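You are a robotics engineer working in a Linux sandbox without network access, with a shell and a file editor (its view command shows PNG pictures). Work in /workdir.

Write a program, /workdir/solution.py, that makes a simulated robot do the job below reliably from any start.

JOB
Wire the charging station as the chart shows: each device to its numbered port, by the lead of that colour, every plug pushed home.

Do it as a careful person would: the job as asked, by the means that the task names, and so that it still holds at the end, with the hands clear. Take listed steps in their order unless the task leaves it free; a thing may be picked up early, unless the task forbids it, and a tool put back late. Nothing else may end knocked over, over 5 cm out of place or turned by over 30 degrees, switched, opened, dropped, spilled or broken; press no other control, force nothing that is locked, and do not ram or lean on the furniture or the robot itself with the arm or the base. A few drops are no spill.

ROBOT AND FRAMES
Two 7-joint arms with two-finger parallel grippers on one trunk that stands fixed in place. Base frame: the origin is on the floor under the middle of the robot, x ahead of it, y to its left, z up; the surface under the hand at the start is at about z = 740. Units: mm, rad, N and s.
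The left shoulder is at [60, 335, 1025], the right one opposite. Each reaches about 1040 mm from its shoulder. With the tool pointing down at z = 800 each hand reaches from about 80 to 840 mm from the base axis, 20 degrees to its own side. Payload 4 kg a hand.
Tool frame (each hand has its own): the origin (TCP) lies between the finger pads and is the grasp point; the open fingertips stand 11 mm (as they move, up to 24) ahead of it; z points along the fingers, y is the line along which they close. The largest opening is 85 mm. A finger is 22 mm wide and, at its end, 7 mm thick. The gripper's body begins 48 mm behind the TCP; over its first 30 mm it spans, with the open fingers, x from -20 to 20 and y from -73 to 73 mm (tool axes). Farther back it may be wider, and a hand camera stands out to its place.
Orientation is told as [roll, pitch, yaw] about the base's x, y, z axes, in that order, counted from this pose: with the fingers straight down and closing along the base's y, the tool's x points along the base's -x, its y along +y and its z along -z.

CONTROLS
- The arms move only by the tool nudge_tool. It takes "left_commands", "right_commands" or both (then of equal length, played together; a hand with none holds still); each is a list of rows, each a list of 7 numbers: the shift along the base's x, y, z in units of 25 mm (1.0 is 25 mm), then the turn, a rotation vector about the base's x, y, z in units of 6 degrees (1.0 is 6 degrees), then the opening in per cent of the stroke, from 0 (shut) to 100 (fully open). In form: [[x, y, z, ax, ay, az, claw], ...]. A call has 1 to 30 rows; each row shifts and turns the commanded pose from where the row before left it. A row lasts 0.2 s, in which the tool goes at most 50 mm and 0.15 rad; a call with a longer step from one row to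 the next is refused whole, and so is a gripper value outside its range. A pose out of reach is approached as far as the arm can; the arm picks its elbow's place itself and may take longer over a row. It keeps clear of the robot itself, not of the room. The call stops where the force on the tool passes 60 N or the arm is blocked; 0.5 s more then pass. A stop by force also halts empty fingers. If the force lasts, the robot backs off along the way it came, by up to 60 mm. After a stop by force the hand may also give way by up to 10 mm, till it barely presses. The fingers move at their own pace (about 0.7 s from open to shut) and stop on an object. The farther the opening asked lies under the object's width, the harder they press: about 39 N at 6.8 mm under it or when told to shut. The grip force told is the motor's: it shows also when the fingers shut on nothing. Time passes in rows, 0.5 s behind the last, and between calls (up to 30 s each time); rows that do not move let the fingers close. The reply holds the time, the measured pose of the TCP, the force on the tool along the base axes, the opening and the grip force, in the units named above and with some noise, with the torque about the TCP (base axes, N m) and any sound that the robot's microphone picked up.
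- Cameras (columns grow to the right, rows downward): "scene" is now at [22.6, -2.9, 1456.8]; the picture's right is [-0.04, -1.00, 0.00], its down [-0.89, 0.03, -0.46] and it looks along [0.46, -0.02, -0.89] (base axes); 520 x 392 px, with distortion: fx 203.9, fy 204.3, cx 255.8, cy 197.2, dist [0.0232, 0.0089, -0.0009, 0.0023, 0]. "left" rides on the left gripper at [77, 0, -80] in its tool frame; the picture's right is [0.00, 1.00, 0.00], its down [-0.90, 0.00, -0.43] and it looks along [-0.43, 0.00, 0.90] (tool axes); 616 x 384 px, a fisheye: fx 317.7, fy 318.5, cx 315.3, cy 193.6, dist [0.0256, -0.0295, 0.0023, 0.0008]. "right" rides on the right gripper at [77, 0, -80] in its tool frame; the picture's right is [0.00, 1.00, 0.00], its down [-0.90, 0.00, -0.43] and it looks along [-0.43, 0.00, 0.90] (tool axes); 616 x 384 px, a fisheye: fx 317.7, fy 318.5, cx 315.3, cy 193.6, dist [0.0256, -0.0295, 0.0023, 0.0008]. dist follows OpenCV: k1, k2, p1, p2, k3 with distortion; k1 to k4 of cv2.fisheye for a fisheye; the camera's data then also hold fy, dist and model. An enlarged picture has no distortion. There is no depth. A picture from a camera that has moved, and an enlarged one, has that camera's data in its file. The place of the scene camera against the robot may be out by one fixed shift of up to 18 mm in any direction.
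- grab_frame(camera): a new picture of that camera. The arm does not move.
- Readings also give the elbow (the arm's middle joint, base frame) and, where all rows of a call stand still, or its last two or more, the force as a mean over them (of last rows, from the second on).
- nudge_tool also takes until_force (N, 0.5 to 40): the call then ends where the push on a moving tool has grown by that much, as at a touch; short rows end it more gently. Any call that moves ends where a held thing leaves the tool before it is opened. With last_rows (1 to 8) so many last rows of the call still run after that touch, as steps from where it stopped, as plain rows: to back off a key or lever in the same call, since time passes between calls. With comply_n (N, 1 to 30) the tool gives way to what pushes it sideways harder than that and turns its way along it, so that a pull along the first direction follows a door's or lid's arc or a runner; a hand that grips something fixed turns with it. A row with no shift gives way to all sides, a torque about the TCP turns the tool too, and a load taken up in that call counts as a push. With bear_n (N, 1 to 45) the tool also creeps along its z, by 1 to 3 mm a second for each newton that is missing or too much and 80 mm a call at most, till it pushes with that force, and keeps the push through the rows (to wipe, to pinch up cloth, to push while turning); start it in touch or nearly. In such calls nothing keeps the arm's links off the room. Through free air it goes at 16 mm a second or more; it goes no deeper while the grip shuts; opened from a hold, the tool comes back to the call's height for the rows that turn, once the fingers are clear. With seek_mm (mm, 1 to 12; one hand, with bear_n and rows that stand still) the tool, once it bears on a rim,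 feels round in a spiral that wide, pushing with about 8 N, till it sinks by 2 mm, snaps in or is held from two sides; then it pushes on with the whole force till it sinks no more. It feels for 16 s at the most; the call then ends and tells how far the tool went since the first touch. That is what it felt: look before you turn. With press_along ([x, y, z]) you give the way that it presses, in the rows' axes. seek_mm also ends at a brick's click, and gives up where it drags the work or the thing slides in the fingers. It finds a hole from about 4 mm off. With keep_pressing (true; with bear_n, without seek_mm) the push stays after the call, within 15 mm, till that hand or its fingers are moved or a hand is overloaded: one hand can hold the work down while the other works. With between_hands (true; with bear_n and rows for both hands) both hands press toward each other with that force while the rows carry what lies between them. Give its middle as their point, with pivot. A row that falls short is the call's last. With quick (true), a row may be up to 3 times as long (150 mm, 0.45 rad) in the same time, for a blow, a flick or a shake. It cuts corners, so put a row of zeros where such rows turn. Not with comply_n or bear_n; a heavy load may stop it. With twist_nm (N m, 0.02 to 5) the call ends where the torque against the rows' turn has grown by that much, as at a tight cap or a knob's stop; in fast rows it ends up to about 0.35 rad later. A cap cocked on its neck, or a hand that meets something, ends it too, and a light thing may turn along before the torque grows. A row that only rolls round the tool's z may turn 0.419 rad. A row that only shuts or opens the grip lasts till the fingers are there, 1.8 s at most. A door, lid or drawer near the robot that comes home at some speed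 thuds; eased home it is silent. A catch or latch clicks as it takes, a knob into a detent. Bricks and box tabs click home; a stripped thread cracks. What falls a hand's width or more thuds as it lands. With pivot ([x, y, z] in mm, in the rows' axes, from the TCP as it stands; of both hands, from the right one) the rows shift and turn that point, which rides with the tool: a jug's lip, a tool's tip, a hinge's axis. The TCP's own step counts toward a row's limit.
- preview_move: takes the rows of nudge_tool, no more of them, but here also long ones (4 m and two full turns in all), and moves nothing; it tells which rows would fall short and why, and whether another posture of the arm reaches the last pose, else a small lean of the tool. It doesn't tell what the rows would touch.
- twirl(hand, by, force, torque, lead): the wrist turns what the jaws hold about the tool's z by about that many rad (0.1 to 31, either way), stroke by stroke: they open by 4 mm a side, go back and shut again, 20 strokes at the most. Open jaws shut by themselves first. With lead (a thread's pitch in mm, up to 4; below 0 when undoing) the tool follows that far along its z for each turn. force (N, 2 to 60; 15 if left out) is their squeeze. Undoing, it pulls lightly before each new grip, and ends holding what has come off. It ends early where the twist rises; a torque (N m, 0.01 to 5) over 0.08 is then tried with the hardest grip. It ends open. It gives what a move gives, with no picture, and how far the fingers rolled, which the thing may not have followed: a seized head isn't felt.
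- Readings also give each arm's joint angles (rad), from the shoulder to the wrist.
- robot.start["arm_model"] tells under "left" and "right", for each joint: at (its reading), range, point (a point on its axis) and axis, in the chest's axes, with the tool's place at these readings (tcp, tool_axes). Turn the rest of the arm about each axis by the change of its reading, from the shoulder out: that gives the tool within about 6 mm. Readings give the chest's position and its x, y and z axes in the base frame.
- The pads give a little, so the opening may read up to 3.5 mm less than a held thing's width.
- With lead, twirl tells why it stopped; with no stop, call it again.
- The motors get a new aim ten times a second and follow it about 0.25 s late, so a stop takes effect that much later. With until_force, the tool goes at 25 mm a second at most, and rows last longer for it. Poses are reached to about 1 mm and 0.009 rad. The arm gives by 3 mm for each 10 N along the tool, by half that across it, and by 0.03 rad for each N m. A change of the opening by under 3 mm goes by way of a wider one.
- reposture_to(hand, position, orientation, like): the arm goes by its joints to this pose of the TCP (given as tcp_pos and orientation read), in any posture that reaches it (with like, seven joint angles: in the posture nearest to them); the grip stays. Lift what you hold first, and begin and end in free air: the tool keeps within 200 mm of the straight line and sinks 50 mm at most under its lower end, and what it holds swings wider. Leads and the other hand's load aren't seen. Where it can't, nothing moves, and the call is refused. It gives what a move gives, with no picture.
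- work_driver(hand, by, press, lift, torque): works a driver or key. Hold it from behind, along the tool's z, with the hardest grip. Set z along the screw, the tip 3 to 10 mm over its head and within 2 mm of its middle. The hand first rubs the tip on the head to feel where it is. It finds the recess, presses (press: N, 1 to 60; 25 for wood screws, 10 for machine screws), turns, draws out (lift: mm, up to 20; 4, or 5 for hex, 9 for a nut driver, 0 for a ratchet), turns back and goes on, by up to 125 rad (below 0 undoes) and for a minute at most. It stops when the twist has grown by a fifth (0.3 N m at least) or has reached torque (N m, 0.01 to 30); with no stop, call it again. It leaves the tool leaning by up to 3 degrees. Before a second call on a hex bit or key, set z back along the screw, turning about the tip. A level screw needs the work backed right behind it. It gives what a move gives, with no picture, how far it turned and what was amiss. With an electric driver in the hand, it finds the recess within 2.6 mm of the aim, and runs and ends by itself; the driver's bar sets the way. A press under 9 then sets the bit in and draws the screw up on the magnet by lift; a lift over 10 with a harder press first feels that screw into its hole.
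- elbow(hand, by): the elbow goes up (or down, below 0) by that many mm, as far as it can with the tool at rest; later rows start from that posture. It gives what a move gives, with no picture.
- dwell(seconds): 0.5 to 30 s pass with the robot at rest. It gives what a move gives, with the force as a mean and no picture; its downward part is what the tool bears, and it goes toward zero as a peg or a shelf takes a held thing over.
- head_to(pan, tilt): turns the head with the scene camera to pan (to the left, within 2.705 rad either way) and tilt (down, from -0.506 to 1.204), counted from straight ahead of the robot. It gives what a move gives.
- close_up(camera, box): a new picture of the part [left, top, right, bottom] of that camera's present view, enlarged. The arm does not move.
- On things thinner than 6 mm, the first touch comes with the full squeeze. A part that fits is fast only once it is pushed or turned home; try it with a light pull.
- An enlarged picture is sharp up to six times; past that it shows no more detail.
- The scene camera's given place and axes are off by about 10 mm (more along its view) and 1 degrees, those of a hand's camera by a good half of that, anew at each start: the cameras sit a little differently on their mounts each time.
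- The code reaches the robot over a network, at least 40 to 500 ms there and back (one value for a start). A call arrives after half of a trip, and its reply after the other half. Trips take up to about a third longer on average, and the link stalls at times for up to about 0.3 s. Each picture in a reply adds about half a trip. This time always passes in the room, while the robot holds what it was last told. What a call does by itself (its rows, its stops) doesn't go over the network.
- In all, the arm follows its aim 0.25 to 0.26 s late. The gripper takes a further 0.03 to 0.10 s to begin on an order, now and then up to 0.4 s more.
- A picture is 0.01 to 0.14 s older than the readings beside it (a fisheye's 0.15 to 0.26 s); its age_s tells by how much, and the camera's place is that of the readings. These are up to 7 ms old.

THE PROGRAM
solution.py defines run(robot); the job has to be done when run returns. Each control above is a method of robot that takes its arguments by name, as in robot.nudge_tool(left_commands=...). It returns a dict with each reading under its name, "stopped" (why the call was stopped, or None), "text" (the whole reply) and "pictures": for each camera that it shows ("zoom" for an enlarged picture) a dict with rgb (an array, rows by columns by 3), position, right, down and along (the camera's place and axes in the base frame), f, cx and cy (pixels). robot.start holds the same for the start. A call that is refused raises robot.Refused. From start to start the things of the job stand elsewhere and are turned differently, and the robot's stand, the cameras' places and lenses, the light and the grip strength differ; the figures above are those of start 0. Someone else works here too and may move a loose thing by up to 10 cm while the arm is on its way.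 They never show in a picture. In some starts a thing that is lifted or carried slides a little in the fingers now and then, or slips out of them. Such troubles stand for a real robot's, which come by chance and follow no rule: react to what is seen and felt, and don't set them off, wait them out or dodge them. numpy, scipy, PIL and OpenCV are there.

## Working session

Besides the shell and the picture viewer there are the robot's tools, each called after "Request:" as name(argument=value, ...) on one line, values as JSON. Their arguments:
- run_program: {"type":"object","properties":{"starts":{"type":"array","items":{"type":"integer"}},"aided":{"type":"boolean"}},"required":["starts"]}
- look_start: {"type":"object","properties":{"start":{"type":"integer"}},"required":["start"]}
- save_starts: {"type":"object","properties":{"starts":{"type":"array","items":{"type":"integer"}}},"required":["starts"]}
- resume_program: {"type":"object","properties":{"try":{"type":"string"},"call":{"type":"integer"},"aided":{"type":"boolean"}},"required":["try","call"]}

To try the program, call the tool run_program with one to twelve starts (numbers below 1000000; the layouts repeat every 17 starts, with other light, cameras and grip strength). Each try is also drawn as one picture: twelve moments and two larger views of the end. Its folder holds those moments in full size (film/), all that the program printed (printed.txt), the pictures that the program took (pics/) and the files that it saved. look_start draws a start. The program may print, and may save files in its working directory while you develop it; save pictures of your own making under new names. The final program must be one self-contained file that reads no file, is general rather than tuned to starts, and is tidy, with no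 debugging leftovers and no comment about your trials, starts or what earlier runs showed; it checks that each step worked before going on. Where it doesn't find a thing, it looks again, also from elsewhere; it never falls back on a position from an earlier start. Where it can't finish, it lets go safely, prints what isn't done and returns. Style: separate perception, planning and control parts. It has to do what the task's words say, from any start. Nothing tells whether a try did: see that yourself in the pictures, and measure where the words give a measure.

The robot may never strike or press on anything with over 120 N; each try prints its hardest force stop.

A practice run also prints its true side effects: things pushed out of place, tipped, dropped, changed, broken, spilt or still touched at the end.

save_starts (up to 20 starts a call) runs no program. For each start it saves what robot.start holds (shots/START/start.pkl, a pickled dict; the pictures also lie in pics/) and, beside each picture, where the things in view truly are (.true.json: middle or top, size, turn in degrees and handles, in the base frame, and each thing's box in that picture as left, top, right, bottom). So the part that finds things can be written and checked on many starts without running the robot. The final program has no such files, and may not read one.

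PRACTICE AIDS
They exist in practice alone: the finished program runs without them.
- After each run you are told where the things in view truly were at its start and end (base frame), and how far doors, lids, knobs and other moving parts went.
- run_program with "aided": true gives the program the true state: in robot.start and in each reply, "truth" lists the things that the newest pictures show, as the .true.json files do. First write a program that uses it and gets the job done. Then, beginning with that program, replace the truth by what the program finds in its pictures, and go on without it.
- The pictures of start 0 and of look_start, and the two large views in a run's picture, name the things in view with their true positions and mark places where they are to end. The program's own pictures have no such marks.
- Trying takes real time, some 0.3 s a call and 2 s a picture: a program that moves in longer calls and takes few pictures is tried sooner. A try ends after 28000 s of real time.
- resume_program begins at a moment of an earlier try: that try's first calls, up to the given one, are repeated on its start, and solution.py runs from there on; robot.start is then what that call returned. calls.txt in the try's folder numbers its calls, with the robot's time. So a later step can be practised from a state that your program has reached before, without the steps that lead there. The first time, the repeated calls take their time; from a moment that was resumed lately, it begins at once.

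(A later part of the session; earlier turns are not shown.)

```bash
cd /workdir; ls runs/003_start0 runs/003_start0/pics; head -c 5000 runs/003_start0/printed.txt | tail -c 2200; cat runs/003_start0/calls.txt | cut -c1-200
```

```text
runs/003_start0:
calls.txt
film
film.png
pics
printed.txt
solution.py

runs/003_start0/pics:
000_left.json
000_left.png
000_right.json
000_right.png
000_scene.json
000_scene.png
001_zoom.json
001_zoom.png
002_zoom.json
002_zoom.png
003_zoom.json
003_zoom.png
005_left.json
005_left.png
006_zoom.json
006_zoom.png
009_left.json
009_left.png
011_left.json
011_left.png
012_zoom.json
012_zoom.png
': 0.045, 'rgb': (392, 520, 3)}
time_s: 3.1
left_tcp_pos: [379.5, 60.0, 860.3]
left_orientation: [0.004, -0.296, -0.005]
left_ft_force: [-0.6, -0.3, 0.0]
left_ft_torque: [-0.06, -0.04, -0.02]
left_grip_width: 85.1
left_grip_force: 0.1
left_joint angles: [0.494, 0.469, -0.496, 2.082, 0.843, 0.628, 1.529]
left_elbow: [229.0, 245.7, 1397.0]
right_tcp_pos: [444.8, -312.5, 1063.5]
right_orientation: [0.0, 0.0, 0.0]
right_ft_force: [0.2, 0.5, 0.0]
right_ft_torque: [0.0, -0.01, 0.03]
right_grip_width: 85.0
right_grip_force: 0.1
right_joint angles: [-0.859, 0.616, -1.552, 1.567, 0.616, 1.562, 2.447]
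right_elbow: [207.8, -515.3, 1369.8]
left joints allow a turn about the tool's z of: [1.745, -6.283]
chest position: [0.0, -0.1, 1024.9]
chest axes: [[1.0, 0.0, 0.0], [0.0, 1.0, 0.0], [0.0, 0.0, 1.0]]
head pan, tilt: [-0.037, 1.094] []
time_s: 5.3
left_tcp_pos: [430.6, 59.9, 799.0]
left_orientation: [-0.007, -0.504, 0.011]
left_ft_force: [-0.4, 0.7, 0.3]
left_ft_torque: [-0.05, -0.02, -0.03]
left_grip_width: 85.1
left_grip_force: 0.1
left_joint angles: [0.833, 0.625, -0.066, 2.182, 1.585, 0.419, 0.742]
left_elbow: [230.6, 154.8, 1365.8]
right_tcp_pos: [444.8, -312.5, 1063.5]
right_orientation: [0.0, 0.0, 0.0]
right_ft_force: [-0.7, 0.1, -0.5]
right_ft_torque: [0.02, 0.03, -0.01]
right_grip_width: 85.0
right_grip_force: 0.1
right_joint angles: [-0.86, 0.616, -1.552, 1.567, 0.616, 1.562, 2.447]
right_elbow: [205.6, -519.8, 1371.4]
left joints allow a turn about the tool's z of: [2.269, -3.665]
chest position: [-0.1, -0.1, 1024.9]
chest axes: [[1.0, 0.0, 0.0001], [0.0, 1.0, 0.0], [-0.0001, 0.0, 1.0]]
head pan, tilt: [-0.037, 1.094] []
time_s: 7.0
left_tcp_pos: [430.0, -60.1, 800.9]
left_orientation: [0.005, -0.499, -0.007]
left_ft_force: [1.0, 0.3, -0.8]
left_ft_torque: [0.01, 0.03, 0.0]
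left_grip_width: 85.1
left_grip_force: 0.0
left_joint angles: [0.902, 0.749, -0.222, 1.838, 1.159, 0.639, 1.11]
left_elbow: [238.4, 110.1, 1332.3]
right_tcp_pos: [444.8, -312.5, 1063.5]
right_orientation: [0.0, -0.002, 0.0]
right_ft_force: [-0.6, 0.0, 0.2]
right_ft_torque: [-0.02, -0.01, 0.04]
right_grip_width: 85.0
right_grip_force: 0.1
right_joint angles: [-0.86, 0.616, -1.553, 1.567, 0.616, 1 0.2 s close_up
2 0.5 s close_up
3 0.8 s close_up
4 3.1 s nudge_tool
5 3.3 s grab_frame
6 3.6 s close_up
7 5.3 s nudge_tool
8 5.4 s grab_frame
9 7.0 s nudge_tool
10 7.2 s grab_frame
11 7.5 s close_up
```

View /workdir/runs/003_start0/film.png

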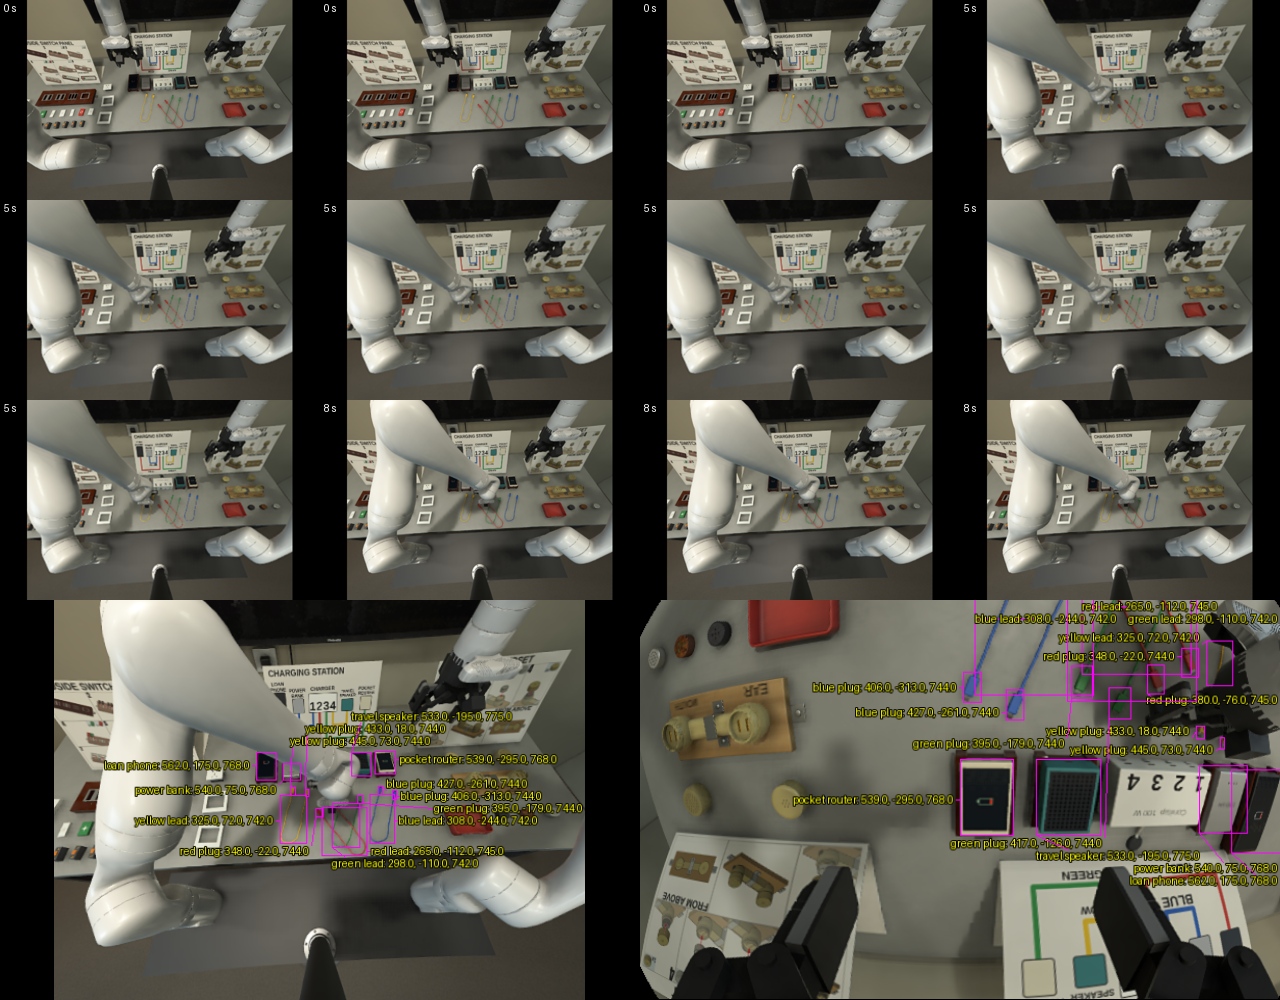

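```bash
cd /workdir; python3 -c "
import cv2,numpy as np
P='runs/003_start0/pics/'
ims=[cv2.imread(P+n+'.png') for n in ['001_zoom','002_zoom','003_zoom','005_left','009_left','011_left','006_zoom','012_zoom']]
print([i.shape for i in ims])
def pad(i,h=616,w=616):
    o=np.zeros((h,w,3),np.uint8); o[:i.shape[0],:i.shape[1]]=i[:h,:w]; return o
cv2.imwrite('tmp/a.png',np.vstack([np.hstack([pad(i,520) for i in ims[:3]]),np.hstack([pad(i,384) for i in ims[3:6]]),np.hstack([pad(i) for i in ims[6:]+[ims[0]*0]])]))
"; cat runs/003_start0/pics/001_zoom.json
```

```text
[(392, 520, 3), (392, 520, 3), (392, 520, 3), (384, 616, 3), (384, 616, 3), (384, 616, 3), (616, 616, 3), (616, 616, 3)]
{"position": [22.6, -2.9, 1456.8], "right": [-0.0363, -0.9993, 0.0], "down": [-0.8881, 0.0323, -0.4585], "along": [0.4582, -0.0167, -0.8887], "f": 1146.5, "cx": 376.8, "cy": 375.5, "age_s": 0.045}
```

View /workdir/tmp/a.png

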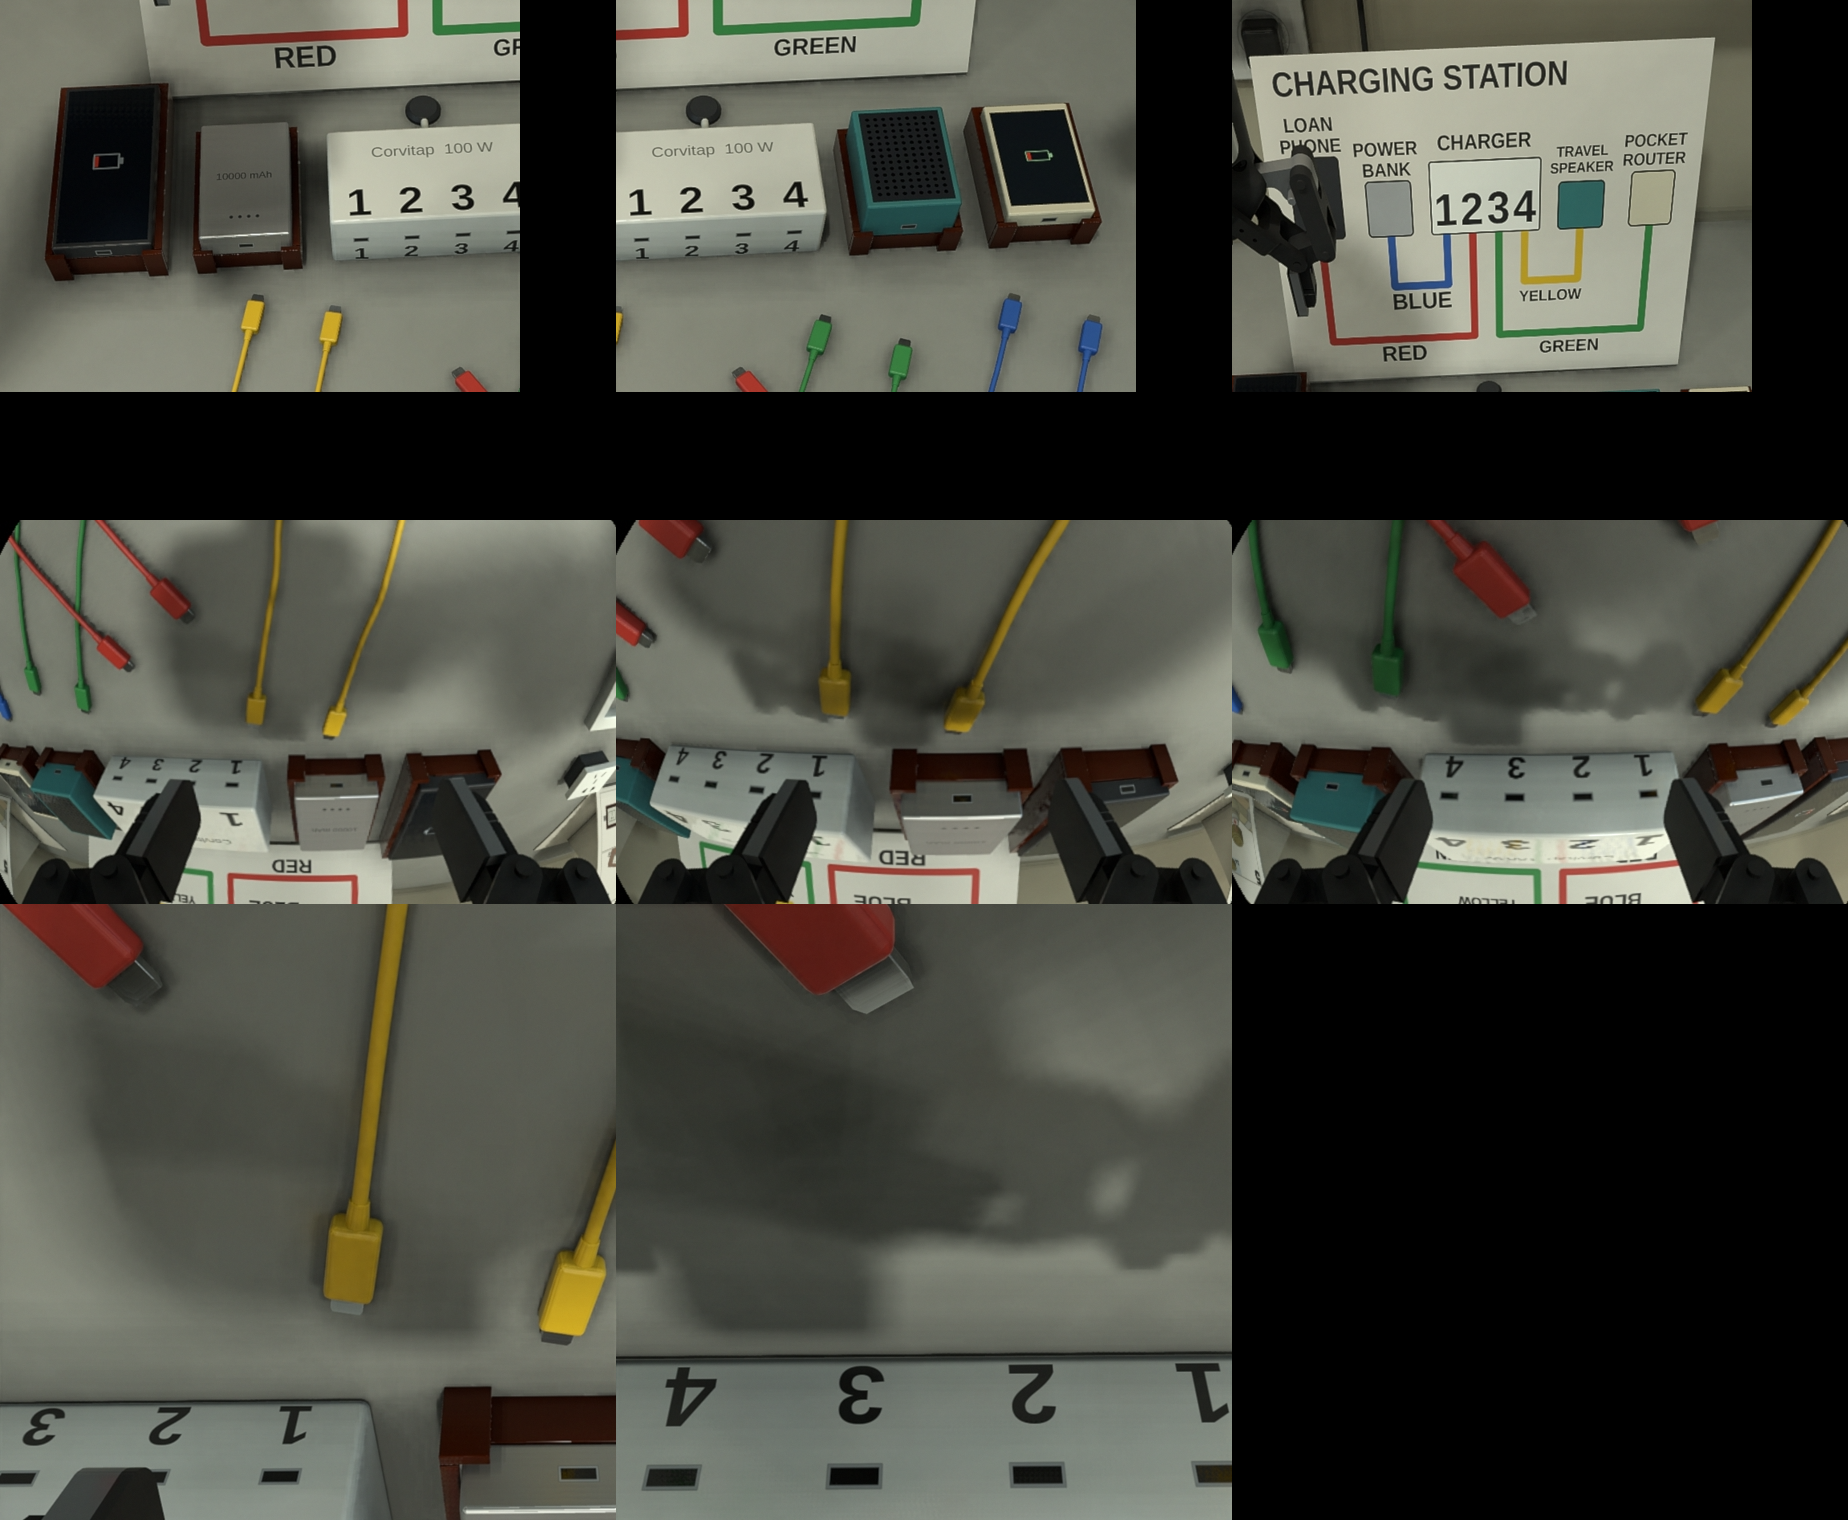

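```bash
cd /workdir; mkdir -p dev; cat > dev/base0.py <<'EOF'
import numpy as np, cv2, pickle
from scipy.spatial.transform import Rotation as Rot
np.set_printoptions(precision=2, suppress=True, linewidth=160)
R0 = np.diag([-1.0, 1.0, -1.0])
def ori2R(o): return Rot.from_euler('xyz', o).as_matrix() @ R0
def R2ori(R): return Rot.from_matrix(R @ R0.T).as_euler('xyz')
LOG = []
class Rig:
    def __init__(s, robot):
        s.robot = robot; s.cur = robot.start
        s.cmd = {h: [s.pos(h), s.rot(h)] for h in ('left', 'right')}
        s.claw = {h: 100 if s.cur[h+'_grip_width'] > 80 else 0 for h in ('left', 'right')}
    def pos(s, h): return np.array(s.cur[h+'_tcp_pos'], float)
    def rot(s, h): return ori2R(s.cur[h+'_orientation'])
    def say(s, h, tag=''):
        c = s.cur
        extra = [l for l in c['text'].split('\n') if not any(l.startswith(k) for k in ('time_s','left_','right_','chest','head','left joints', 'right joints'))]
        print(tag, c['time_s'], c[h+'_tcp_pos'], c[h+'_orientation'], 'F', c[h+'_ft_force'], c[h+'_ft_torque'], 'w', c[h+'_grip_width'], c[h+'_grip_force'], c['stopped'], extra)
    def move(s, h, p=None, R=None, claw=None, step=30, still=0, tag='', **kw):
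        p0, Rc = s.cmd[h]
        p = p0 if p is None else np.array(p, float); R = Rc if R is None else R
        if claw is not None: s.claw[h] = claw
        rv = Rot.from_matrix(R @ Rc.T).as_rotvec(); d = p - p0
        n = int(max(1, np.ceil(np.linalg.norm(d)/step), np.ceil(np.linalg.norm(rv)/0.12)))
        rows = [[float(v) for v in list(d/n/25) + list(np.degrees(rv)/n/6) + [s.claw[h]]]]*n + [[0]*6+[s.claw[h]]]*still
        s.cur = s.robot.nudge_tool(**{h+'_commands': rows}, **kw)
        s.cmd[h] = [p, R]
        if s.cur['stopped']: s.cmd[h] = [s.pos(h), s.rot(h)]
        s.say(h, tag)
    def shot(s, cam, box=None, tag=''):
        r = s.robot.grab_frame(camera=cam) if box is None else s.robot.close_up(camera=cam, box=box)
        s.cur = r
        pic = r['pictures'][cam if box is None else 'zoom']
        LOG.append(dict(tag=tag, cam=cam, box=box, pic=pic, read={k: v for k, v in r.items() if k != 'pictures'}))
        return pic
def dump(): pickle.dump(LOG, open('log.pkl', 'wb'))
EOF
cat dev/base0.py > solution.py; cat >> solution.py <<'EOF'
def run(robot):
    g = Rig(robot); h = 'left'
    print(robot.start['truth'][:2] if isinstance(robot.start['truth'], list) else robot.start['truth'].keys())
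    yaw = np.radians(-103+90); ax = np.array([np.cos(yaw), np.sin(yaw), 0])
    c = np.array([445, 73, 744.]) - 4*ax
    R = ori2R([0, 0, yaw])
    g.move(h, c+[0,0,70], R, claw=35, tag='above')
    for i in range(2): g.move(h, still=2, tag='still')
    g.shot(h, tag='above'); 
    g.move(h, c+[0,0,26], tag='low', step=15)
    g.shot(h, tag='low')
    g.move(h, c+[0,0,12], tag='touch', step=2, until_force=3)
    g.move(h, g.pos(h)+[0,0,2.5], tag='up')
    g.move(h, claw=0, still=4, tag='shut')
    g.shot(h, tag='grip'); g.shot(h, [265,230,365,330], tag='grip')
    g.move(h, g.cmd[h][0]+[0,0,24], ori2R([0,0,0]), step=10, tag='lift')
    g.shot(h, tag='lift'); g.shot(h, [265,230,365,330], tag='lift')
    print([t for t in g.cur['truth'] if t['name']=='yellow plug'])
    p = g.cmd[h][0].copy(); p[0] = 460; p[1] = 75
    g.move(h, p, tag='front', still=2)
    for d in ([0,.2,0],[0,.2,0],[0,.2,0],[0,-.2,0],[0,-.2,0],[0,-.2,0],[0,0,.2],[0,0,.2],[0,0,.2],[0,0,-.2],[0,0,-.2],[0,0,-.2]):
        g.move(h, g.cmd[h][0]+d, tag='small %s'%g.cmd[h][0], still=1)
    g.shot(h, tag='front'); g.shot(h, [265,230,365,330], tag='front')
    print([t for t in g.cur['truth'] if t['name']=='yellow plug'])
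    dump()
EOF
```

```text
(no output)
```

Request:
run_program(starts=[0], aided=true)

```text
start 0: the program ran to its end; ended at 29 s after 29 calls; force stops 0; side effects: ch yellow lead a is still touched; picture: runs/004_start0/film.png
truly, at the start (base frame, mm): red lead middle [265.0, -112.0, 745.0]; red plug middle [348.0, -22.0, 744.0], turned -57.0 degrees; red plug middle [380.0, -76.0, 745.0], turned -58.0 degrees; blue lead middle [308.0, -244.0, 742.0]; blue plug middle [427.0, -261.0, 744.0], turned -112.0 degrees; blue plug middle [406.0, -313.0, 744.0], turned -112.0 degrees; yellow lead middle [325.0, 72.0, 742.0]; yellow plug middle [445.0, 73.0, 744.0], turned -103.0 degrees; yellow plug middle [433.0, 18.0, 744.0], turned -103.0 degrees; green lead middle [298.0, -110.0, 742.0]; green plug middle [417.0, -126.0, 744.0], turned -112.0 degrees; green plug middle [395.0, -179.0, 744.0], turned -109.0 degrees; pocket router middle [539.0, -295.0, 768.0], turned -90.0 degrees; power bank middle [540.0, 75.0, 768.0], turned -90.0 degrees; loan phone middle [562.0, 175.0, 768.0], turned -90.0 degrees; travel speaker middle [533.0, -195.0, 775.0], turned -90.0 degrees
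truly, at the end (base frame, mm): red lead middle [265.0, -112.0, 745.0]; red plug middle [348.0, -22.0, 744.0], turned -57.0 degrees; red plug middle [380.0, -76.0, 745.0], turned -58.0 degrees; blue lead middle [308.0, -244.0, 742.0]; blue plug middle [427.0, -261.0, 744.0], turned -112.0 degrees; blue plug middle [406.0, -313.0, 744.0], turned -112.0 degrees; yellow lead middle [336.0, 70.0, 748.0]; yellow plug middle [464.0, 75.0, 769.0], turned -90.0 degrees; yellow plug middle [434.0, 18.0, 744.0], turned -100.0 degrees; green lead middle [298.0, -110.0, 742.0]; green plug middle [417.0, -126.0, 744.0], turned -112.0 degrees; green plug middle [395.0, -179.0, 744.0], turned -109.0 degrees; power bank middle [540.0, 75.0, 768.0], turned -90.0 degrees; loan phone middle [562.0, 175.0, 768.0], turned -90.0 degrees; travel speaker middle [533.0, -195.0, 775.0], turned -90.0 degrees; cover frame middle [410.0, 360.0, 747.0], turned -87.0 degrees
, 0.6] [-0.04, -0.01, 0.04] w 29.8 0.0 None []
shut 11.6 [441.4, 73.4, 765.6] [-0.001, 0.0, -0.225] F [0.2, 0.0, 0.4] [0.0, 0.01, 0.02] w 12.1 38.6 None []
lift 13.4 [441.4, 73.7, 790.0] [0.0, 0.0, -0.002] F [-0.4, 0.9, 0.7] [-0.04, -0.03, -0.02] w 12.1 38.6 None []
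[{'name': 'yellow plug', 'centre': [445.0, 74.0, 769.0], 'size': [12.0, 8.0, 38.0], 'yaw': -90.0, 'tilt': 90, 'foot_top_z': [765.0, 773.0]}, {'name': 'yellow plug', 'centre': [433.0, 18.0, 744.0], 'size': [12.0, 8.0, 38.0], 'yaw': -103.0, 'tilt': 90, 'foot_top_z': [740.0, 748.0]}]
front 15.3 [459.1, 75.4, 789.8] [0.0, 0.0, -0.003] F [0.4, 0.7, -0.7] [0.01, 0.02, -0.03] w 12.1 38.8 None []
small [460.   75.  790.1] 16.4 [459.1, 75.4, 789.9] [0.0, 0.0, -0.003] F [0.4, -0.6, 0.1] [-0.01, 0.0, -0.01] w 12.1 38.2 None []
small [460.   75.2 790.1] 17.5 [459.1, 75.4, 789.9] [0.0, 0.0, -0.003] F [1.1, -1.0, 0.4] [0.0, 0.02, 0.03] w 12.1 38.9 None []
small [460.   75.4 790.1] 18.6 [460.5, 76.2, 789.8] [0.0, 0.0, -0.003] F [-0.1, 0.6, 0.2] [0.01, -0.02, 0.01] w 12.1 39.1 None []
small [460.   75.6 790.1] 19.7 [460.5, 76.2, 789.9] [0.0, 0.0, -0.003] F [0.0, -0.2, -0.5] [-0.03, -0.01, 0.04] w 12.1 38.5 None []
small [460.   75.4 790.1] 20.7 [460.5, 76.2, 789.9] [0.0, 0.0, -0.003] F [0.2, 0.5, -0.1] [-0.01, 0.02, 0.02] w 12.1 38.5 None []
small [460.   75.2 790.1] 21.8 [460.3, 75.2, 789.9] [0.0, 0.0, -0.003] F [-0.1, 0.2, 0.0] [0.02, -0.01, 0.0] w 12.1 39.1 None []
small [460.   75.  790.1] 22.9 [460.1, 75.3, 791.0] [0.0, 0.0, -0.003] F [-0.2, 0.0, -0.5] [0.02, -0.02, 0.0] w 12.1 38.3 None []
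small [460.   75.  790.3] 24.0 [460.1, 75.3, 790.9] [0.0, 0.0, -0.003] F [-0.3, -0.3, 0.1] [0.01, 0.04, -0.02] w 12.1 38.6 None []
small [460.   75.  790.5] 25.1 [460.1, 75.3, 791.0] [0.0, 0.0, -0.003] F [0.0, -1.0, 0.2] [0.01, 0.03, 0.02] w 12.1 38.7 None []
small [460.   75.  790.7] 26.1 [460.1, 75.3, 791.0] [0.0, 0.0, -0.003] F [-0.2, 0.0, 1.2] [-0.02, 0.01, 0.04] w 12.1 38.6 None []
small [460.   75.  790.5] 27.2 [460.1, 75.3, 791.0] [0.0, 0.0, -0.003] F [-0.1, 0.0, -0.6] [-0.03, 0.02, 0.0] w 12.1 39.3 None []
small [460.   75.  790.3] 28.3 [460.3, 75.5, 789.7] [0.0, 0.0, -0.003] F [0.2, 1.1, -0.5] [0.02, -0.02, 0.01] w 12.1 39.3 None []
[{'name': 'yellow plug', 'centre': [464.0, 75.0, 769.0], 'size': [12.0, 8.0, 38.0], 'yaw': -90.0, 'tilt': 90, 'foot_top_z': [765.0, 773.0]}, {'name': 'yellow plug', 'centre': [434.0, 18.0, 744.0], 'size': [12.0, 8.0, 38.0], 'yaw': -100.0, 'tilt': 90, 'foot_top_z': [740.0, 748.0]}]
```

```bash
cd /workdir; d=$(ls -d runs/* | tail -1); cat $d/printed.txt | cut -c1-400; ls $d $d/pics | grep -v json
```

```text
[{'name': 'red lead', 'centre': [265.0, -112.0, 745.0], 'corners': [[187.0, -132.0, 743.0], [212.0, -172.0, 742.0], [365.0, -85.0, 746.0], [333.0, -32.0, 745.0]], 'top_z': 746.0}, {'name': 'red plug', 'centre': [348.0, -22.0, 744.0], 'size': [12.0, 8.0, 38.0], 'yaw': -57.0, 'tilt': 88, 'foot_top_z': [740.0, 749.0]}]
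above 2.7 [442.3, 74.5, 814.1] [-0.003, 0.004, -0.227] F [0.2, -0.6, 0.3] [-0.03, 0.05, -0.01] w 29.8 0.1 None []
still 4.0 [442.3, 74.7, 814.4] [0.0, 0.0, -0.225] F [-0.4, -0.5, 0.2] [0.02, 0.02, -0.02] w 29.8 0.0 None []
still 5.2 [442.3, 74.7, 814.3] [0.0, 0.0, -0.225] F [-0.5, 0.5, 0.9] [-0.02, 0.01, 0.04] w 29.8 0.0 None []
low 6.8 [441.4, 74.1, 769.7] [0.0, 0.0, -0.227] F [-0.3, -0.1, -0.1] [0.01, -0.03, 0.01] w 29.8 0.1 None []
touch 8.8 [441.4, 73.5, 763.6] [0.0, 0.0, -0.225] F [0.7, -0.2, 0.4] [-0.01, 0.0, 0.0] w 29.8 0.1 stopped in row 5 (left hand): the force on the tool changed by as much as was asked; the commanded pose now lies on the row's line, as far along as the tool got ["stopped in row 5 (left hand): the force on the tool changed by as much as was asked; the commanded pose now lies on the row's line, as far 
up 9.7 [441.4, 73.4, 765.6] [-0.001, 0.0, -0.225] F [-0.1, 0.4, 0.6] [-0.04, -0.01, 0.04] w 29.8 0.0 None []
shut 11.6 [441.4, 73.4, 765.6] [-0.001, 0.0, -0.225] F [0.2, 0.0, 0.4] [0.0, 0.01, 0.02] w 12.1 38.6 None []
lift 13.4 [441.4, 73.7, 790.0] [0.0, 0.0, -0.002] F [-0.4, 0.9, 0.7] [-0.04, -0.03, -0.02] w 12.1 38.6 None []
[{'name': 'yellow plug', 'centre': [445.0, 74.0, 769.0], 'size': [12.0, 8.0, 38.0], 'yaw': -90.0, 'tilt': 90, 'foot_top_z': [765.0, 773.0]}, {'name': 'yellow plug', 'centre': [433.0, 18.0, 744.0], 'size': [12.0, 8.0, 38.0], 'yaw': -103.0, 'tilt': 90, 'foot_top_z': [740.0, 748.0]}]
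front 15.3 [459.1, 75.4, 789.8] [0.0, 0.0, -0.003] F [0.4, 0.7, -0.7] [0.01, 0.02, -0.03] w 12.1 38.8 None []
small [460.   75.  790.1] 16.4 [459.1, 75.4, 789.9] [0.0, 0.0, -0.003] F [0.4, -0.6, 0.1] [-0.01, 0.0, -0.01] w 12.1 38.2 None []
small [460.   75.2 790.1] 17.5 [459.1, 75.4, 789.9] [0.0, 0.0, -0.003] F [1.1, -1.0, 0.4] [0.0, 0.02, 0.03] w 12.1 38.9 None []
small [460.   75.4 790.1] 18.6 [460.5, 76.2, 789.8] [0.0, 0.0, -0.003] F [-0.1, 0.6, 0.2] [0.01, -0.02, 0.01] w 12.1 39.1 None []
small [460.   75.6 790.1] 19.7 [460.5, 76.2, 789.9] [0.0, 0.0, -0.003] F [0.0, -0.2, -0.5] [-0.03, -0.01, 0.04] w 12.1 38.5 None []
small [460.   75.4 790.1] 20.7 [460.5, 76.2, 789.9] [0.0, 0.0, -0.003] F [0.2, 0.5, -0.1] [-0.01, 0.02, 0.02] w 12.1 38.5 None []
small [460.   75.2 790.1] 21.8 [460.3, 75.2, 789.9] [0.0, 0.0, -0.003] F [-0.1, 0.2, 0.0] [0.02, -0.01, 0.0] w 12.1 39.1 None []
small [460.   75.  790.1] 22.9 [460.1, 75.3, 791.0] [0.0, 0.0, -0.003] F [-0.2, 0.0, -0.5] [0.02, -0.02, 0.0] w 12.1 38.3 None []
small [460.   75.  790.3] 24.0 [460.1, 75.3, 790.9] [0.0, 0.0, -0.003] F [-0.3, -0.3, 0.1] [0.01, 0.04, -0.02] w 12.1 38.6 None []
small [460.   75.  790.5] 25.1 [460.1, 75.3, 791.0] [0.0, 0.0, -0.003] F [0.0, -1.0, 0.2] [0.01, 0.03, 0.02] w 12.1 38.7 None []
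small [460.   75.  790.7] 26.1 [460.1, 75.3, 791.0] [0.0, 0.0, -0.003] F [-0.2, 0.0, 1.2] [-0.02, 0.01, 0.04] w 12.1 38.6 None []
small [460.   75.  790.5] 27.2 [460.1, 75.3, 791.0] [0.0, 0.0, -0.003] F [-0.1, 0.0, -0.6] [-0.03, 0.02, 0.0] w 12.1 39.3 None []
small [460.   75.  790.3] 28.3 [460.3, 75.5, 789.7] [0.0, 0.0, -0.003] F [0.2, 1.1, -0.5] [0.02, -0.02, 0.01] w 12.1 39.3 None []
[{'name': 'yellow plug', 'centre': [464.0, 75.0, 769.0], 'size': [12.0, 8.0, 38.0], 'yaw': -90.0, 'tilt': 90, 'foot_top_z': [765.0, 773.0]}, {'name': 'yellow plug', 'centre': [434.0, 18.0, 744.0], 'size': [12.0, 8.0, 38.0], 'yaw': -100.0, 'tilt': 90, 'foot_top_z': [740.0, 748.0]}]
runs/004_start0:
calls.txt
film
film.png
log.pkl
pics
printed.txt
solution.py

runs/004_start0/pics:
000_left.png
000_right.png
000_scene.png
005_left.png
007_left.png
012_left.png
013_zoom.png
015_left.png
016_zoom.png
033_left.png
034_zoom.png
```

```bash
cd /workdir; cat > dev/mont.py <<'EOF'
import cv2, numpy as np, sys
def mont(ims, cols, out, labels=None, scale=1.0):
    h=max(i.shape[0] for i in ims); w=max(i.shape[1] for i in ims)
    rows=[]
    for r in range(0,len(ims),cols):
        hh=max(i.shape[0] for i in ims[r:r+cols])
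        row=np.zeros((hh,w*cols,3),np.uint8)
        for k,i in enumerate(ims[r:r+cols]):
            row[:i.shape[0],k*w:k*w+i.shape[1]]=i
            if labels: cv2.putText(row,str(labels[r+k]),(k*w+4,18),0,0.6,(0,255,255),1)
        rows.append(row)
    m=np.vstack(rows)
    if scale!=1: m=cv2.resize(m,None,fx=scale,fy=scale,interpolation=cv2.INTER_AREA if scale<1 else cv2.INTER_CUBIC)
    cv2.imwrite(out,m)
if __name__=='__main__':
    d=sys.argv[1]; cols=int(sys.argv[2]); sc=float(sys.argv[3]); names=sys.argv[4:]
    import glob
    fs=[glob.glob(f'{d}/pics/{n}*.png')[0] for n in names]
    mont([cv2.imread(f) for f in fs],cols,'/workdir/tmp/a.png',names,sc)
EOF
python3 dev/mont.py runs/004_start0 3 1 005 007 015 013 016 034
```

```text
(no output)
```

View /workdir/tmp/a.png

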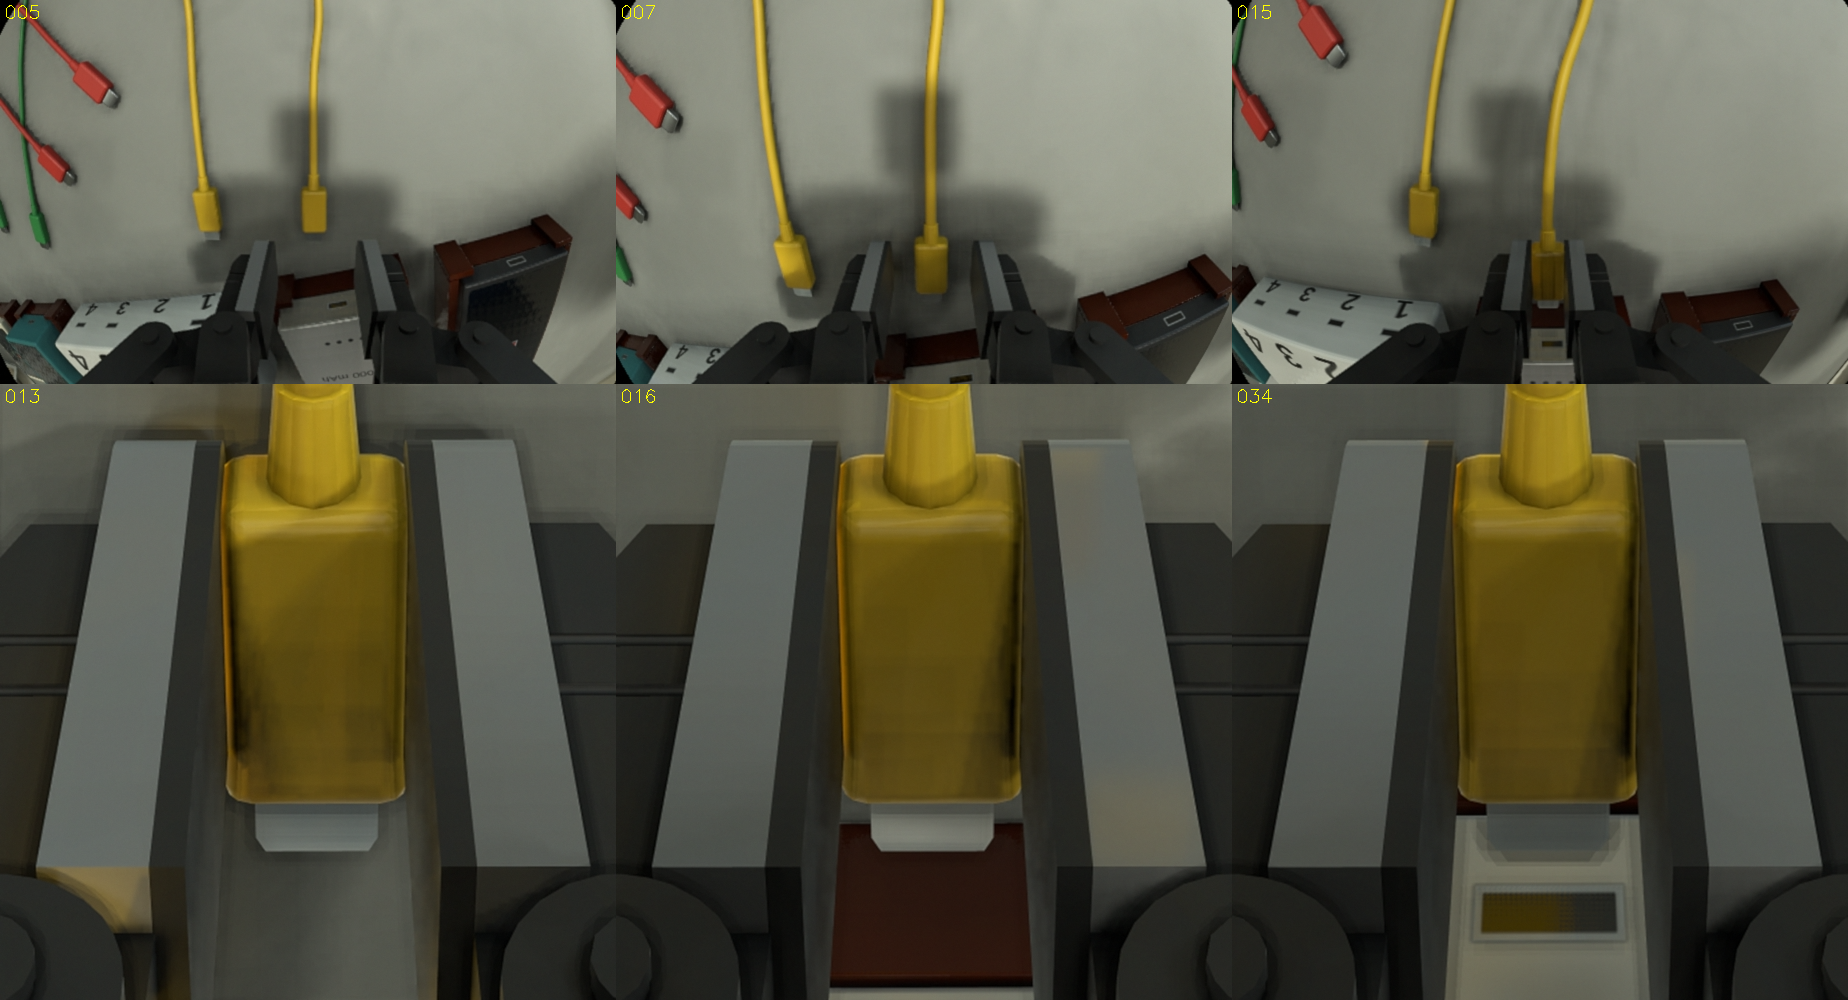

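```bash
cd /workdir; cat dev/base0.py > solution.py; cat >> solution.py <<'EOF'
def run(robot):
    g = Rig(robot); h = 'left'
    g.cmd[h] = [np.array([460., 75, 790.3]), ori2R([0,0,0])]
    def tr(): print([(t['centre'], t['yaw'], t['tilt']) for t in g.cur['truth'] if t['name'] in ('yellow plug', 'power bank')])
    g.move(h, [464, 75, 789.6], tag='near', still=1)
    g.shot(h, [265,230,365,330], tag='near')
    for i in range(14):
        g.move(h, g.cmd[h][0]+[1,0,0], tag='in %d'%i, still=2)
        if abs(g.cur[h+'_ft_force'][0]) > 25: break
        if i in (3, 7): g.shot(h, [265,230,365,330], tag='near')
    g.shot(h, [265,230,365,330], tag='in'); tr()
    for i in range(14):
        g.move(h, g.cmd[h][0]-[1,0,0], tag='out %d'%i, still=2)
    g.shot(h, [265,230,365,330], tag='out'); tr()
    dump()
EOF
```

```text
(no output)
```

Request:
resume_program(try="004_start0", call=29, aided=true)

```text
start 0: the program ran to its end; ended at 67 s after 34 calls; force stops 0; side effects: ch yellow lead a is still touched; picture: runs/005_start0/film.png
truly, at the start (base frame, mm): red lead middle [265.0, -112.0, 745.0]; red plug middle [348.0, -22.0, 744.0], turned -57.0 degrees; red plug middle [380.0, -76.0, 745.0], turned -58.0 degrees; blue lead middle [308.0, -244.0, 742.0]; blue plug middle [427.0, -261.0, 744.0], turned -112.0 degrees; blue plug middle [406.0, -313.0, 744.0], turned -112.0 degrees; yellow lead middle [325.0, 72.0, 742.0]; yellow plug middle [445.0, 73.0, 744.0], turned -103.0 degrees; yellow plug middle [433.0, 18.0, 744.0], turned -103.0 degrees; green lead middle [298.0, -110.0, 742.0]; green plug middle [417.0, -126.0, 744.0], turned -112.0 degrees; green plug middle [395.0, -179.0, 744.0], turned -109.0 degrees; pocket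 router middle [539.0, -295.0, 768.0], turned -90.0 degrees; power bank middle [540.0, 75.0, 768.0], turned -90.0 degrees; loan phone middle [562.0, 175.0, 768.0], turned -90.0 degrees; travel speaker middle [533.0, -195.0, 775.0], turned -90.0 degrees
truly, at the end (base frame, mm): red lead middle [265.0, -112.0, 745.0]; red plug middle [348.0, -22.0, 744.0], turned -57.0 degrees; red plug middle [380.0, -76.0, 745.0], turned -58.0 degrees; blue lead middle [308.0, -244.0, 742.0]; blue plug middle [427.0, -261.0, 744.0], turned -112.0 degrees; blue plug middle [406.0, -313.0, 744.0], turned -112.0 degrees; yellow lead middle [340.0, 73.0, 748.0]; yellow plug middle [468.0, 75.0, 768.0], turned -90.0 degrees; yellow plug middle [435.0, 17.0, 744.0], turned -98.0 degrees; green lead middle [298.0, -110.0, 742.0]; green plug middle [417.0, -126.0, 744.0], turned -112.0 degrees; green plug middle [395.0, -179.0, 744.0], turned -109.0 degrees; power bank middle [539.0, 75.0, 768.0], turned -90.0 degrees; loan phone middle [562.0, 175.0, 768.0], turned -90.0 degrees; travel speaker middle [533.0, -195.0, 775.0], turned -90.0 degrees; cover frame middle [410.0, 360.0, 747.0], turned -87.0 degrees
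[]
in 8 42.1 [469.3, 75.3, 789.5] [0.0, 0.005, -0.007] F [-6.0, 0.1, 1.2] [0.01, 0.08, 0.0] w 12.4 38.7 None []
in 9 43.4 [469.9, 75.3, 789.8] [0.002, 0.007, -0.007] F [-8.4, 0.8, 2.5] [0.02, 0.13, 0.0] w 12.4 38.8 None []
in 10 44.7 [470.8, 75.1, 789.7] [0.002, 0.007, -0.007] F [-8.4, 1.3, 2.3] [0.04, 0.1, 0.03] w 12.4 38.7 None []
in 11 46.0 [471.1, 75.0, 789.7] [0.002, 0.009, -0.007] F [-8.1, -0.1, 3.0] [0.02, 0.09, 0.03] w 12.4 38.9 None []
in 12 47.2 [471.4, 75.0, 790.0] [0.002, 0.011, -0.007] F [-10.7, 1.9, 2.9] [0.02, 0.16, 0.03] w 12.4 38.8 None []
in 13 48.5 [471.9, 75.1, 790.0] [0.002, 0.012, -0.008] F [-11.1, 0.1, 3.8] [-0.01, 0.19, 0.04] w 12.4 38.8 None []
[([475.0, 75.0, 768.0], -91.0, 89), ([435.0, 17.0, 744.0], -98.0, 90), ([540.0, 75.0, 768.0], -90.0, 0)]
out 0 50.1 [471.9, 75.0, 790.0] [0.002, 0.011, -0.007] F [-11.3, 1.2, 3.8] [0.03, 0.15, 0.01] w 12.4 38.8 None []
out 1 51.4 [471.9, 75.1, 790.0] [0.0, 0.009, -0.008] F [-9.3, 0.1, 2.1] [0.0, 0.14, -0.02] w 12.4 38.8 None []
out 2 52.7 [471.9, 75.1, 789.9] [0.0, 0.007, -0.009] F [-7.3, -0.9, 2.6] [-0.05, 0.11, -0.02] w 12.4 39.3 None []
out 3 54.0 [471.8, 75.0, 789.9] [0.0, 0.003, -0.007] F [-3.9, 1.1, 2.5] [-0.02, 0.06, 0.02] w 12.4 39.1 None []
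out 4 55.2 [471.7, 75.0, 789.8] [0.0, 0.001, -0.007] F [-2.5, 0.1, 1.0] [-0.02, 0.03, -0.01] w 12.4 38.8 None []
out 5 56.5 [471.7, 75.0, 789.8] [0.0, 0.001, -0.007] F [-2.5, 0.4, -0.4] [-0.02, 0.06, -0.02] w 12.4 38.7 None []
out 6 57.8 [471.7, 75.1, 789.8] [-0.002, 0.0, -0.005] F [-0.6, 1.0, -0.7] [0.0, 0.03, -0.02] w 12.4 38.6 None []
out 7 59.1 [470.7, 75.3, 789.3] [-0.002, -0.002, -0.005] F [1.0, -0.7, -0.9] [-0.05, 0.01, 0.01] w 12.4 39.3 None []
out 8 60.4 [470.6, 75.3, 789.3] [-0.002, -0.003, -0.005] F [3.2, -0.9, -1.0] [-0.02, -0.05, 0.01] w 12.4 39.0 None []
out 9 61.6 [470.5, 75.3, 789.2] [-0.002, -0.005, -0.005] F [3.6, -1.3, -1.6] [0.0, -0.1, -0.04] w 12.4 39.0 None []
out 10 63.0 [470.3, 75.3, 789.2] [-0.002, -0.007, -0.005] F [5.2, -0.7, -2.1] [0.01, -0.09, -0.01] w 12.4 38.7 None []
out 11 64.2 [466.1, 75.3, 789.7] [-0.002, 0.0, -0.007] F [0.5, -0.5, 0.3] [-0.02, -0.01, -0.01] w 12.4 39.4 None []
out 12 65.5 [465.4, 75.2, 789.7] [-0.002, -0.002, -0.005] F [0.6, -0.1, 0.3] [-0.03, -0.01, 0.02] w 12.4 38.4 None []
out 13 66.8 [464.4, 75.1, 789.6] [-0.002, -0.002, -0.005] F [0.0, -0.7, 0.0] [0.03, -0.02, 0.02] w 12.4 39.1 None []
[([468.0, 75.0, 768.0], -90.0, 90), ([435.0, 17.0, 744.0], -98.0, 90), ([539.0, 75.0, 768.0], -90.0, 0)]
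```

```bash
cd /workdir; d=$(ls -d runs/* | tail -1); cat $d/printed.txt | cut -c1-300; ls $d/pics | grep -v json
```

```text
near 29.8 [463.8, 75.5, 789.6] [-0.002, 0.0, -0.005] F [0.6, 0.5, -0.6] [0.01, -0.01, 0.04] w 12.4 38.6 None []
in 0 31.4 [464.8, 75.6, 789.9] [-0.002, 0.0, -0.005] F [-0.2, -0.7, -0.2] [0.0, 0.03, 0.01] w 12.4 38.6 None []
in 1 32.6 [465.8, 75.5, 789.6] [-0.002, 0.0, -0.005] F [0.1, -0.9, 0.3] [0.01, -0.02, 0.0] w 12.4 39.3 None []
in 2 33.9 [467.0, 75.5, 789.6] [-0.002, 0.0, -0.005] F [-1.0, 0.5, -0.6] [0.03, 0.05, -0.01] w 12.4 38.3 None []
in 3 35.2 [467.9, 75.3, 789.6] [-0.002, 0.0, -0.005] F [-1.9, -0.5, 0.4] [-0.01, 0.02, 0.01] w 12.4 38.8 None []
in 4 36.8 [468.4, 75.3, 789.5] [0.0, 0.002, -0.005] F [-2.7, -0.1, -0.2] [-0.01, 0.06, 0.0] w 12.4 38.6 None []
in 5 38.0 [468.9, 75.3, 789.6] [0.0, 0.002, -0.007] F [-3.3, 0.5, 1.2] [-0.03, 0.07, -0.02] w 12.4 39.0 None []
in 6 39.3 [469.0, 75.4, 789.5] [0.0, 0.004, -0.007] F [-3.6, 0.3, 1.6] [0.02, 0.04, 0.01] w 12.4 38.6 None []
in 7 40.6 [469.3, 75.4, 789.5] [0.0, 0.005, -0.007] F [-5.3, 0.8, 2.0] [0.01, 0.06, 0.02] w 12.4 38.5 None []
in 8 42.1 [469.3, 75.3, 789.5] [0.0, 0.005, -0.007] F [-6.0, 0.1, 1.2] [0.01, 0.08, 0.0] w 12.4 38.7 None []
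in 9 43.4 [469.9, 75.3, 789.8] [0.002, 0.007, -0.007] F [-8.4, 0.8, 2.5] [0.02, 0.13, 0.0] w 12.4 38.8 None []
in 10 44.7 [470.8, 75.1, 789.7] [0.002, 0.007, -0.007] F [-8.4, 1.3, 2.3] [0.04, 0.1, 0.03] w 12.4 38.7 None []
in 11 46.0 [471.1, 75.0, 789.7] [0.002, 0.009, -0.007] F [-8.1, -0.1, 3.0] [0.02, 0.09, 0.03] w 12.4 38.9 None []
in 12 47.2 [471.4, 75.0, 790.0] [0.002, 0.011, -0.007] F [-10.7, 1.9, 2.9] [0.02, 0.16, 0.03] w 12.4 38.8 None []
in 13 48.5 [471.9, 75.1, 790.0] [0.002, 0.012, -0.008] F [-11.1, 0.1, 3.8] [-0.01, 0.19, 0.04] w 12.4 38.8 None []
[([475.0, 75.0, 768.0], -91.0, 89), ([435.0, 17.0, 744.0], -98.0, 90), ([540.0, 75.0, 768.0], -90.0, 0)]
out 0 50.1 [471.9, 75.0, 790.0] [0.002, 0.011, -0.007] F [-11.3, 1.2, 3.8] [0.03, 0.15, 0.01] w 12.4 38.8 None []
out 1 51.4 [471.9, 75.1, 790.0] [0.0, 0.009, -0.008] F [-9.3, 0.1, 2.1] [0.0, 0.14, -0.02] w 12.4 38.8 None []
out 2 52.7 [471.9, 75.1, 789.9] [0.0, 0.007, -0.009] F [-7.3, -0.9, 2.6] [-0.05, 0.11, -0.02] w 12.4 39.3 None []
out 3 54.0 [471.8, 75.0, 789.9] [0.0, 0.003, -0.007] F [-3.9, 1.1, 2.5] [-0.02, 0.06, 0.02] w 12.4 39.1 None []
out 4 55.2 [471.7, 75.0, 789.8] [0.0, 0.001, -0.007] F [-2.5, 0.1, 1.0] [-0.02, 0.03, -0.01] w 12.4 38.8 None []
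out 5 56.5 [471.7, 75.0, 789.8] [0.0, 0.001, -0.007] F [-2.5, 0.4, -0.4] [-0.02, 0.06, -0.02] w 12.4 38.7 None []
out 6 57.8 [471.7, 75.1, 789.8] [-0.002, 0.0, -0.005] F [-0.6, 1.0, -0.7] [0.0, 0.03, -0.02] w 12.4 38.6 None []
out 7 59.1 [470.7, 75.3, 789.3] [-0.002, -0.002, -0.005] F [1.0, -0.7, -0.9] [-0.05, 0.01, 0.01] w 12.4 39.3 None []
out 8 60.4 [470.6, 75.3, 789.3] [-0.002, -0.003, -0.005] F [3.2, -0.9, -1.0] [-0.02, -0.05, 0.01] w 12.4 39.0 None []
out 9 61.6 [470.5, 75.3, 789.2] [-0.002, -0.005, -0.005] F [3.6, -1.3, -1.6] [0.0, -0.1, -0.04] w 12.4 39.0 None []
out 10 63.0 [470.3, 75.3, 789.2] [-0.002, -0.007, -0.005] F [5.2, -0.7, -2.1] [0.01, -0.09, -0.01] w 12.4 38.7 None []
out 11 64.2 [466.1, 75.3, 789.7] [-0.002, 0.0, -0.007] F [0.5, -0.5, 0.3] [-0.02, -0.01, -0.01] w 12.4 39.4 None []
out 12 65.5 [465.4, 75.2, 789.7] [-0.002, -0.002, -0.005] F [0.6, -0.1, 0.3] [-0.03, -0.01, 0.02] w 12.4 38.4 None []
out 13 66.8 [464.4, 75.1, 789.6] [-0.002, -0.002, -0.005] F [0.0, -0.7, 0.0] [0.03, -0.02, 0.02] w 12.4 39.1 None []
[([468.0, 75.0, 768.0], -90.0, 90), ([435.0, 17.0, 744.0], -98.0, 90), ([539.0, 75.0, 768.0], -90.0, 0)]
035_zoom.png
037_zoom.png
043_zoom.png
049_zoom.png
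057_zoom.png
076_zoom.png
```

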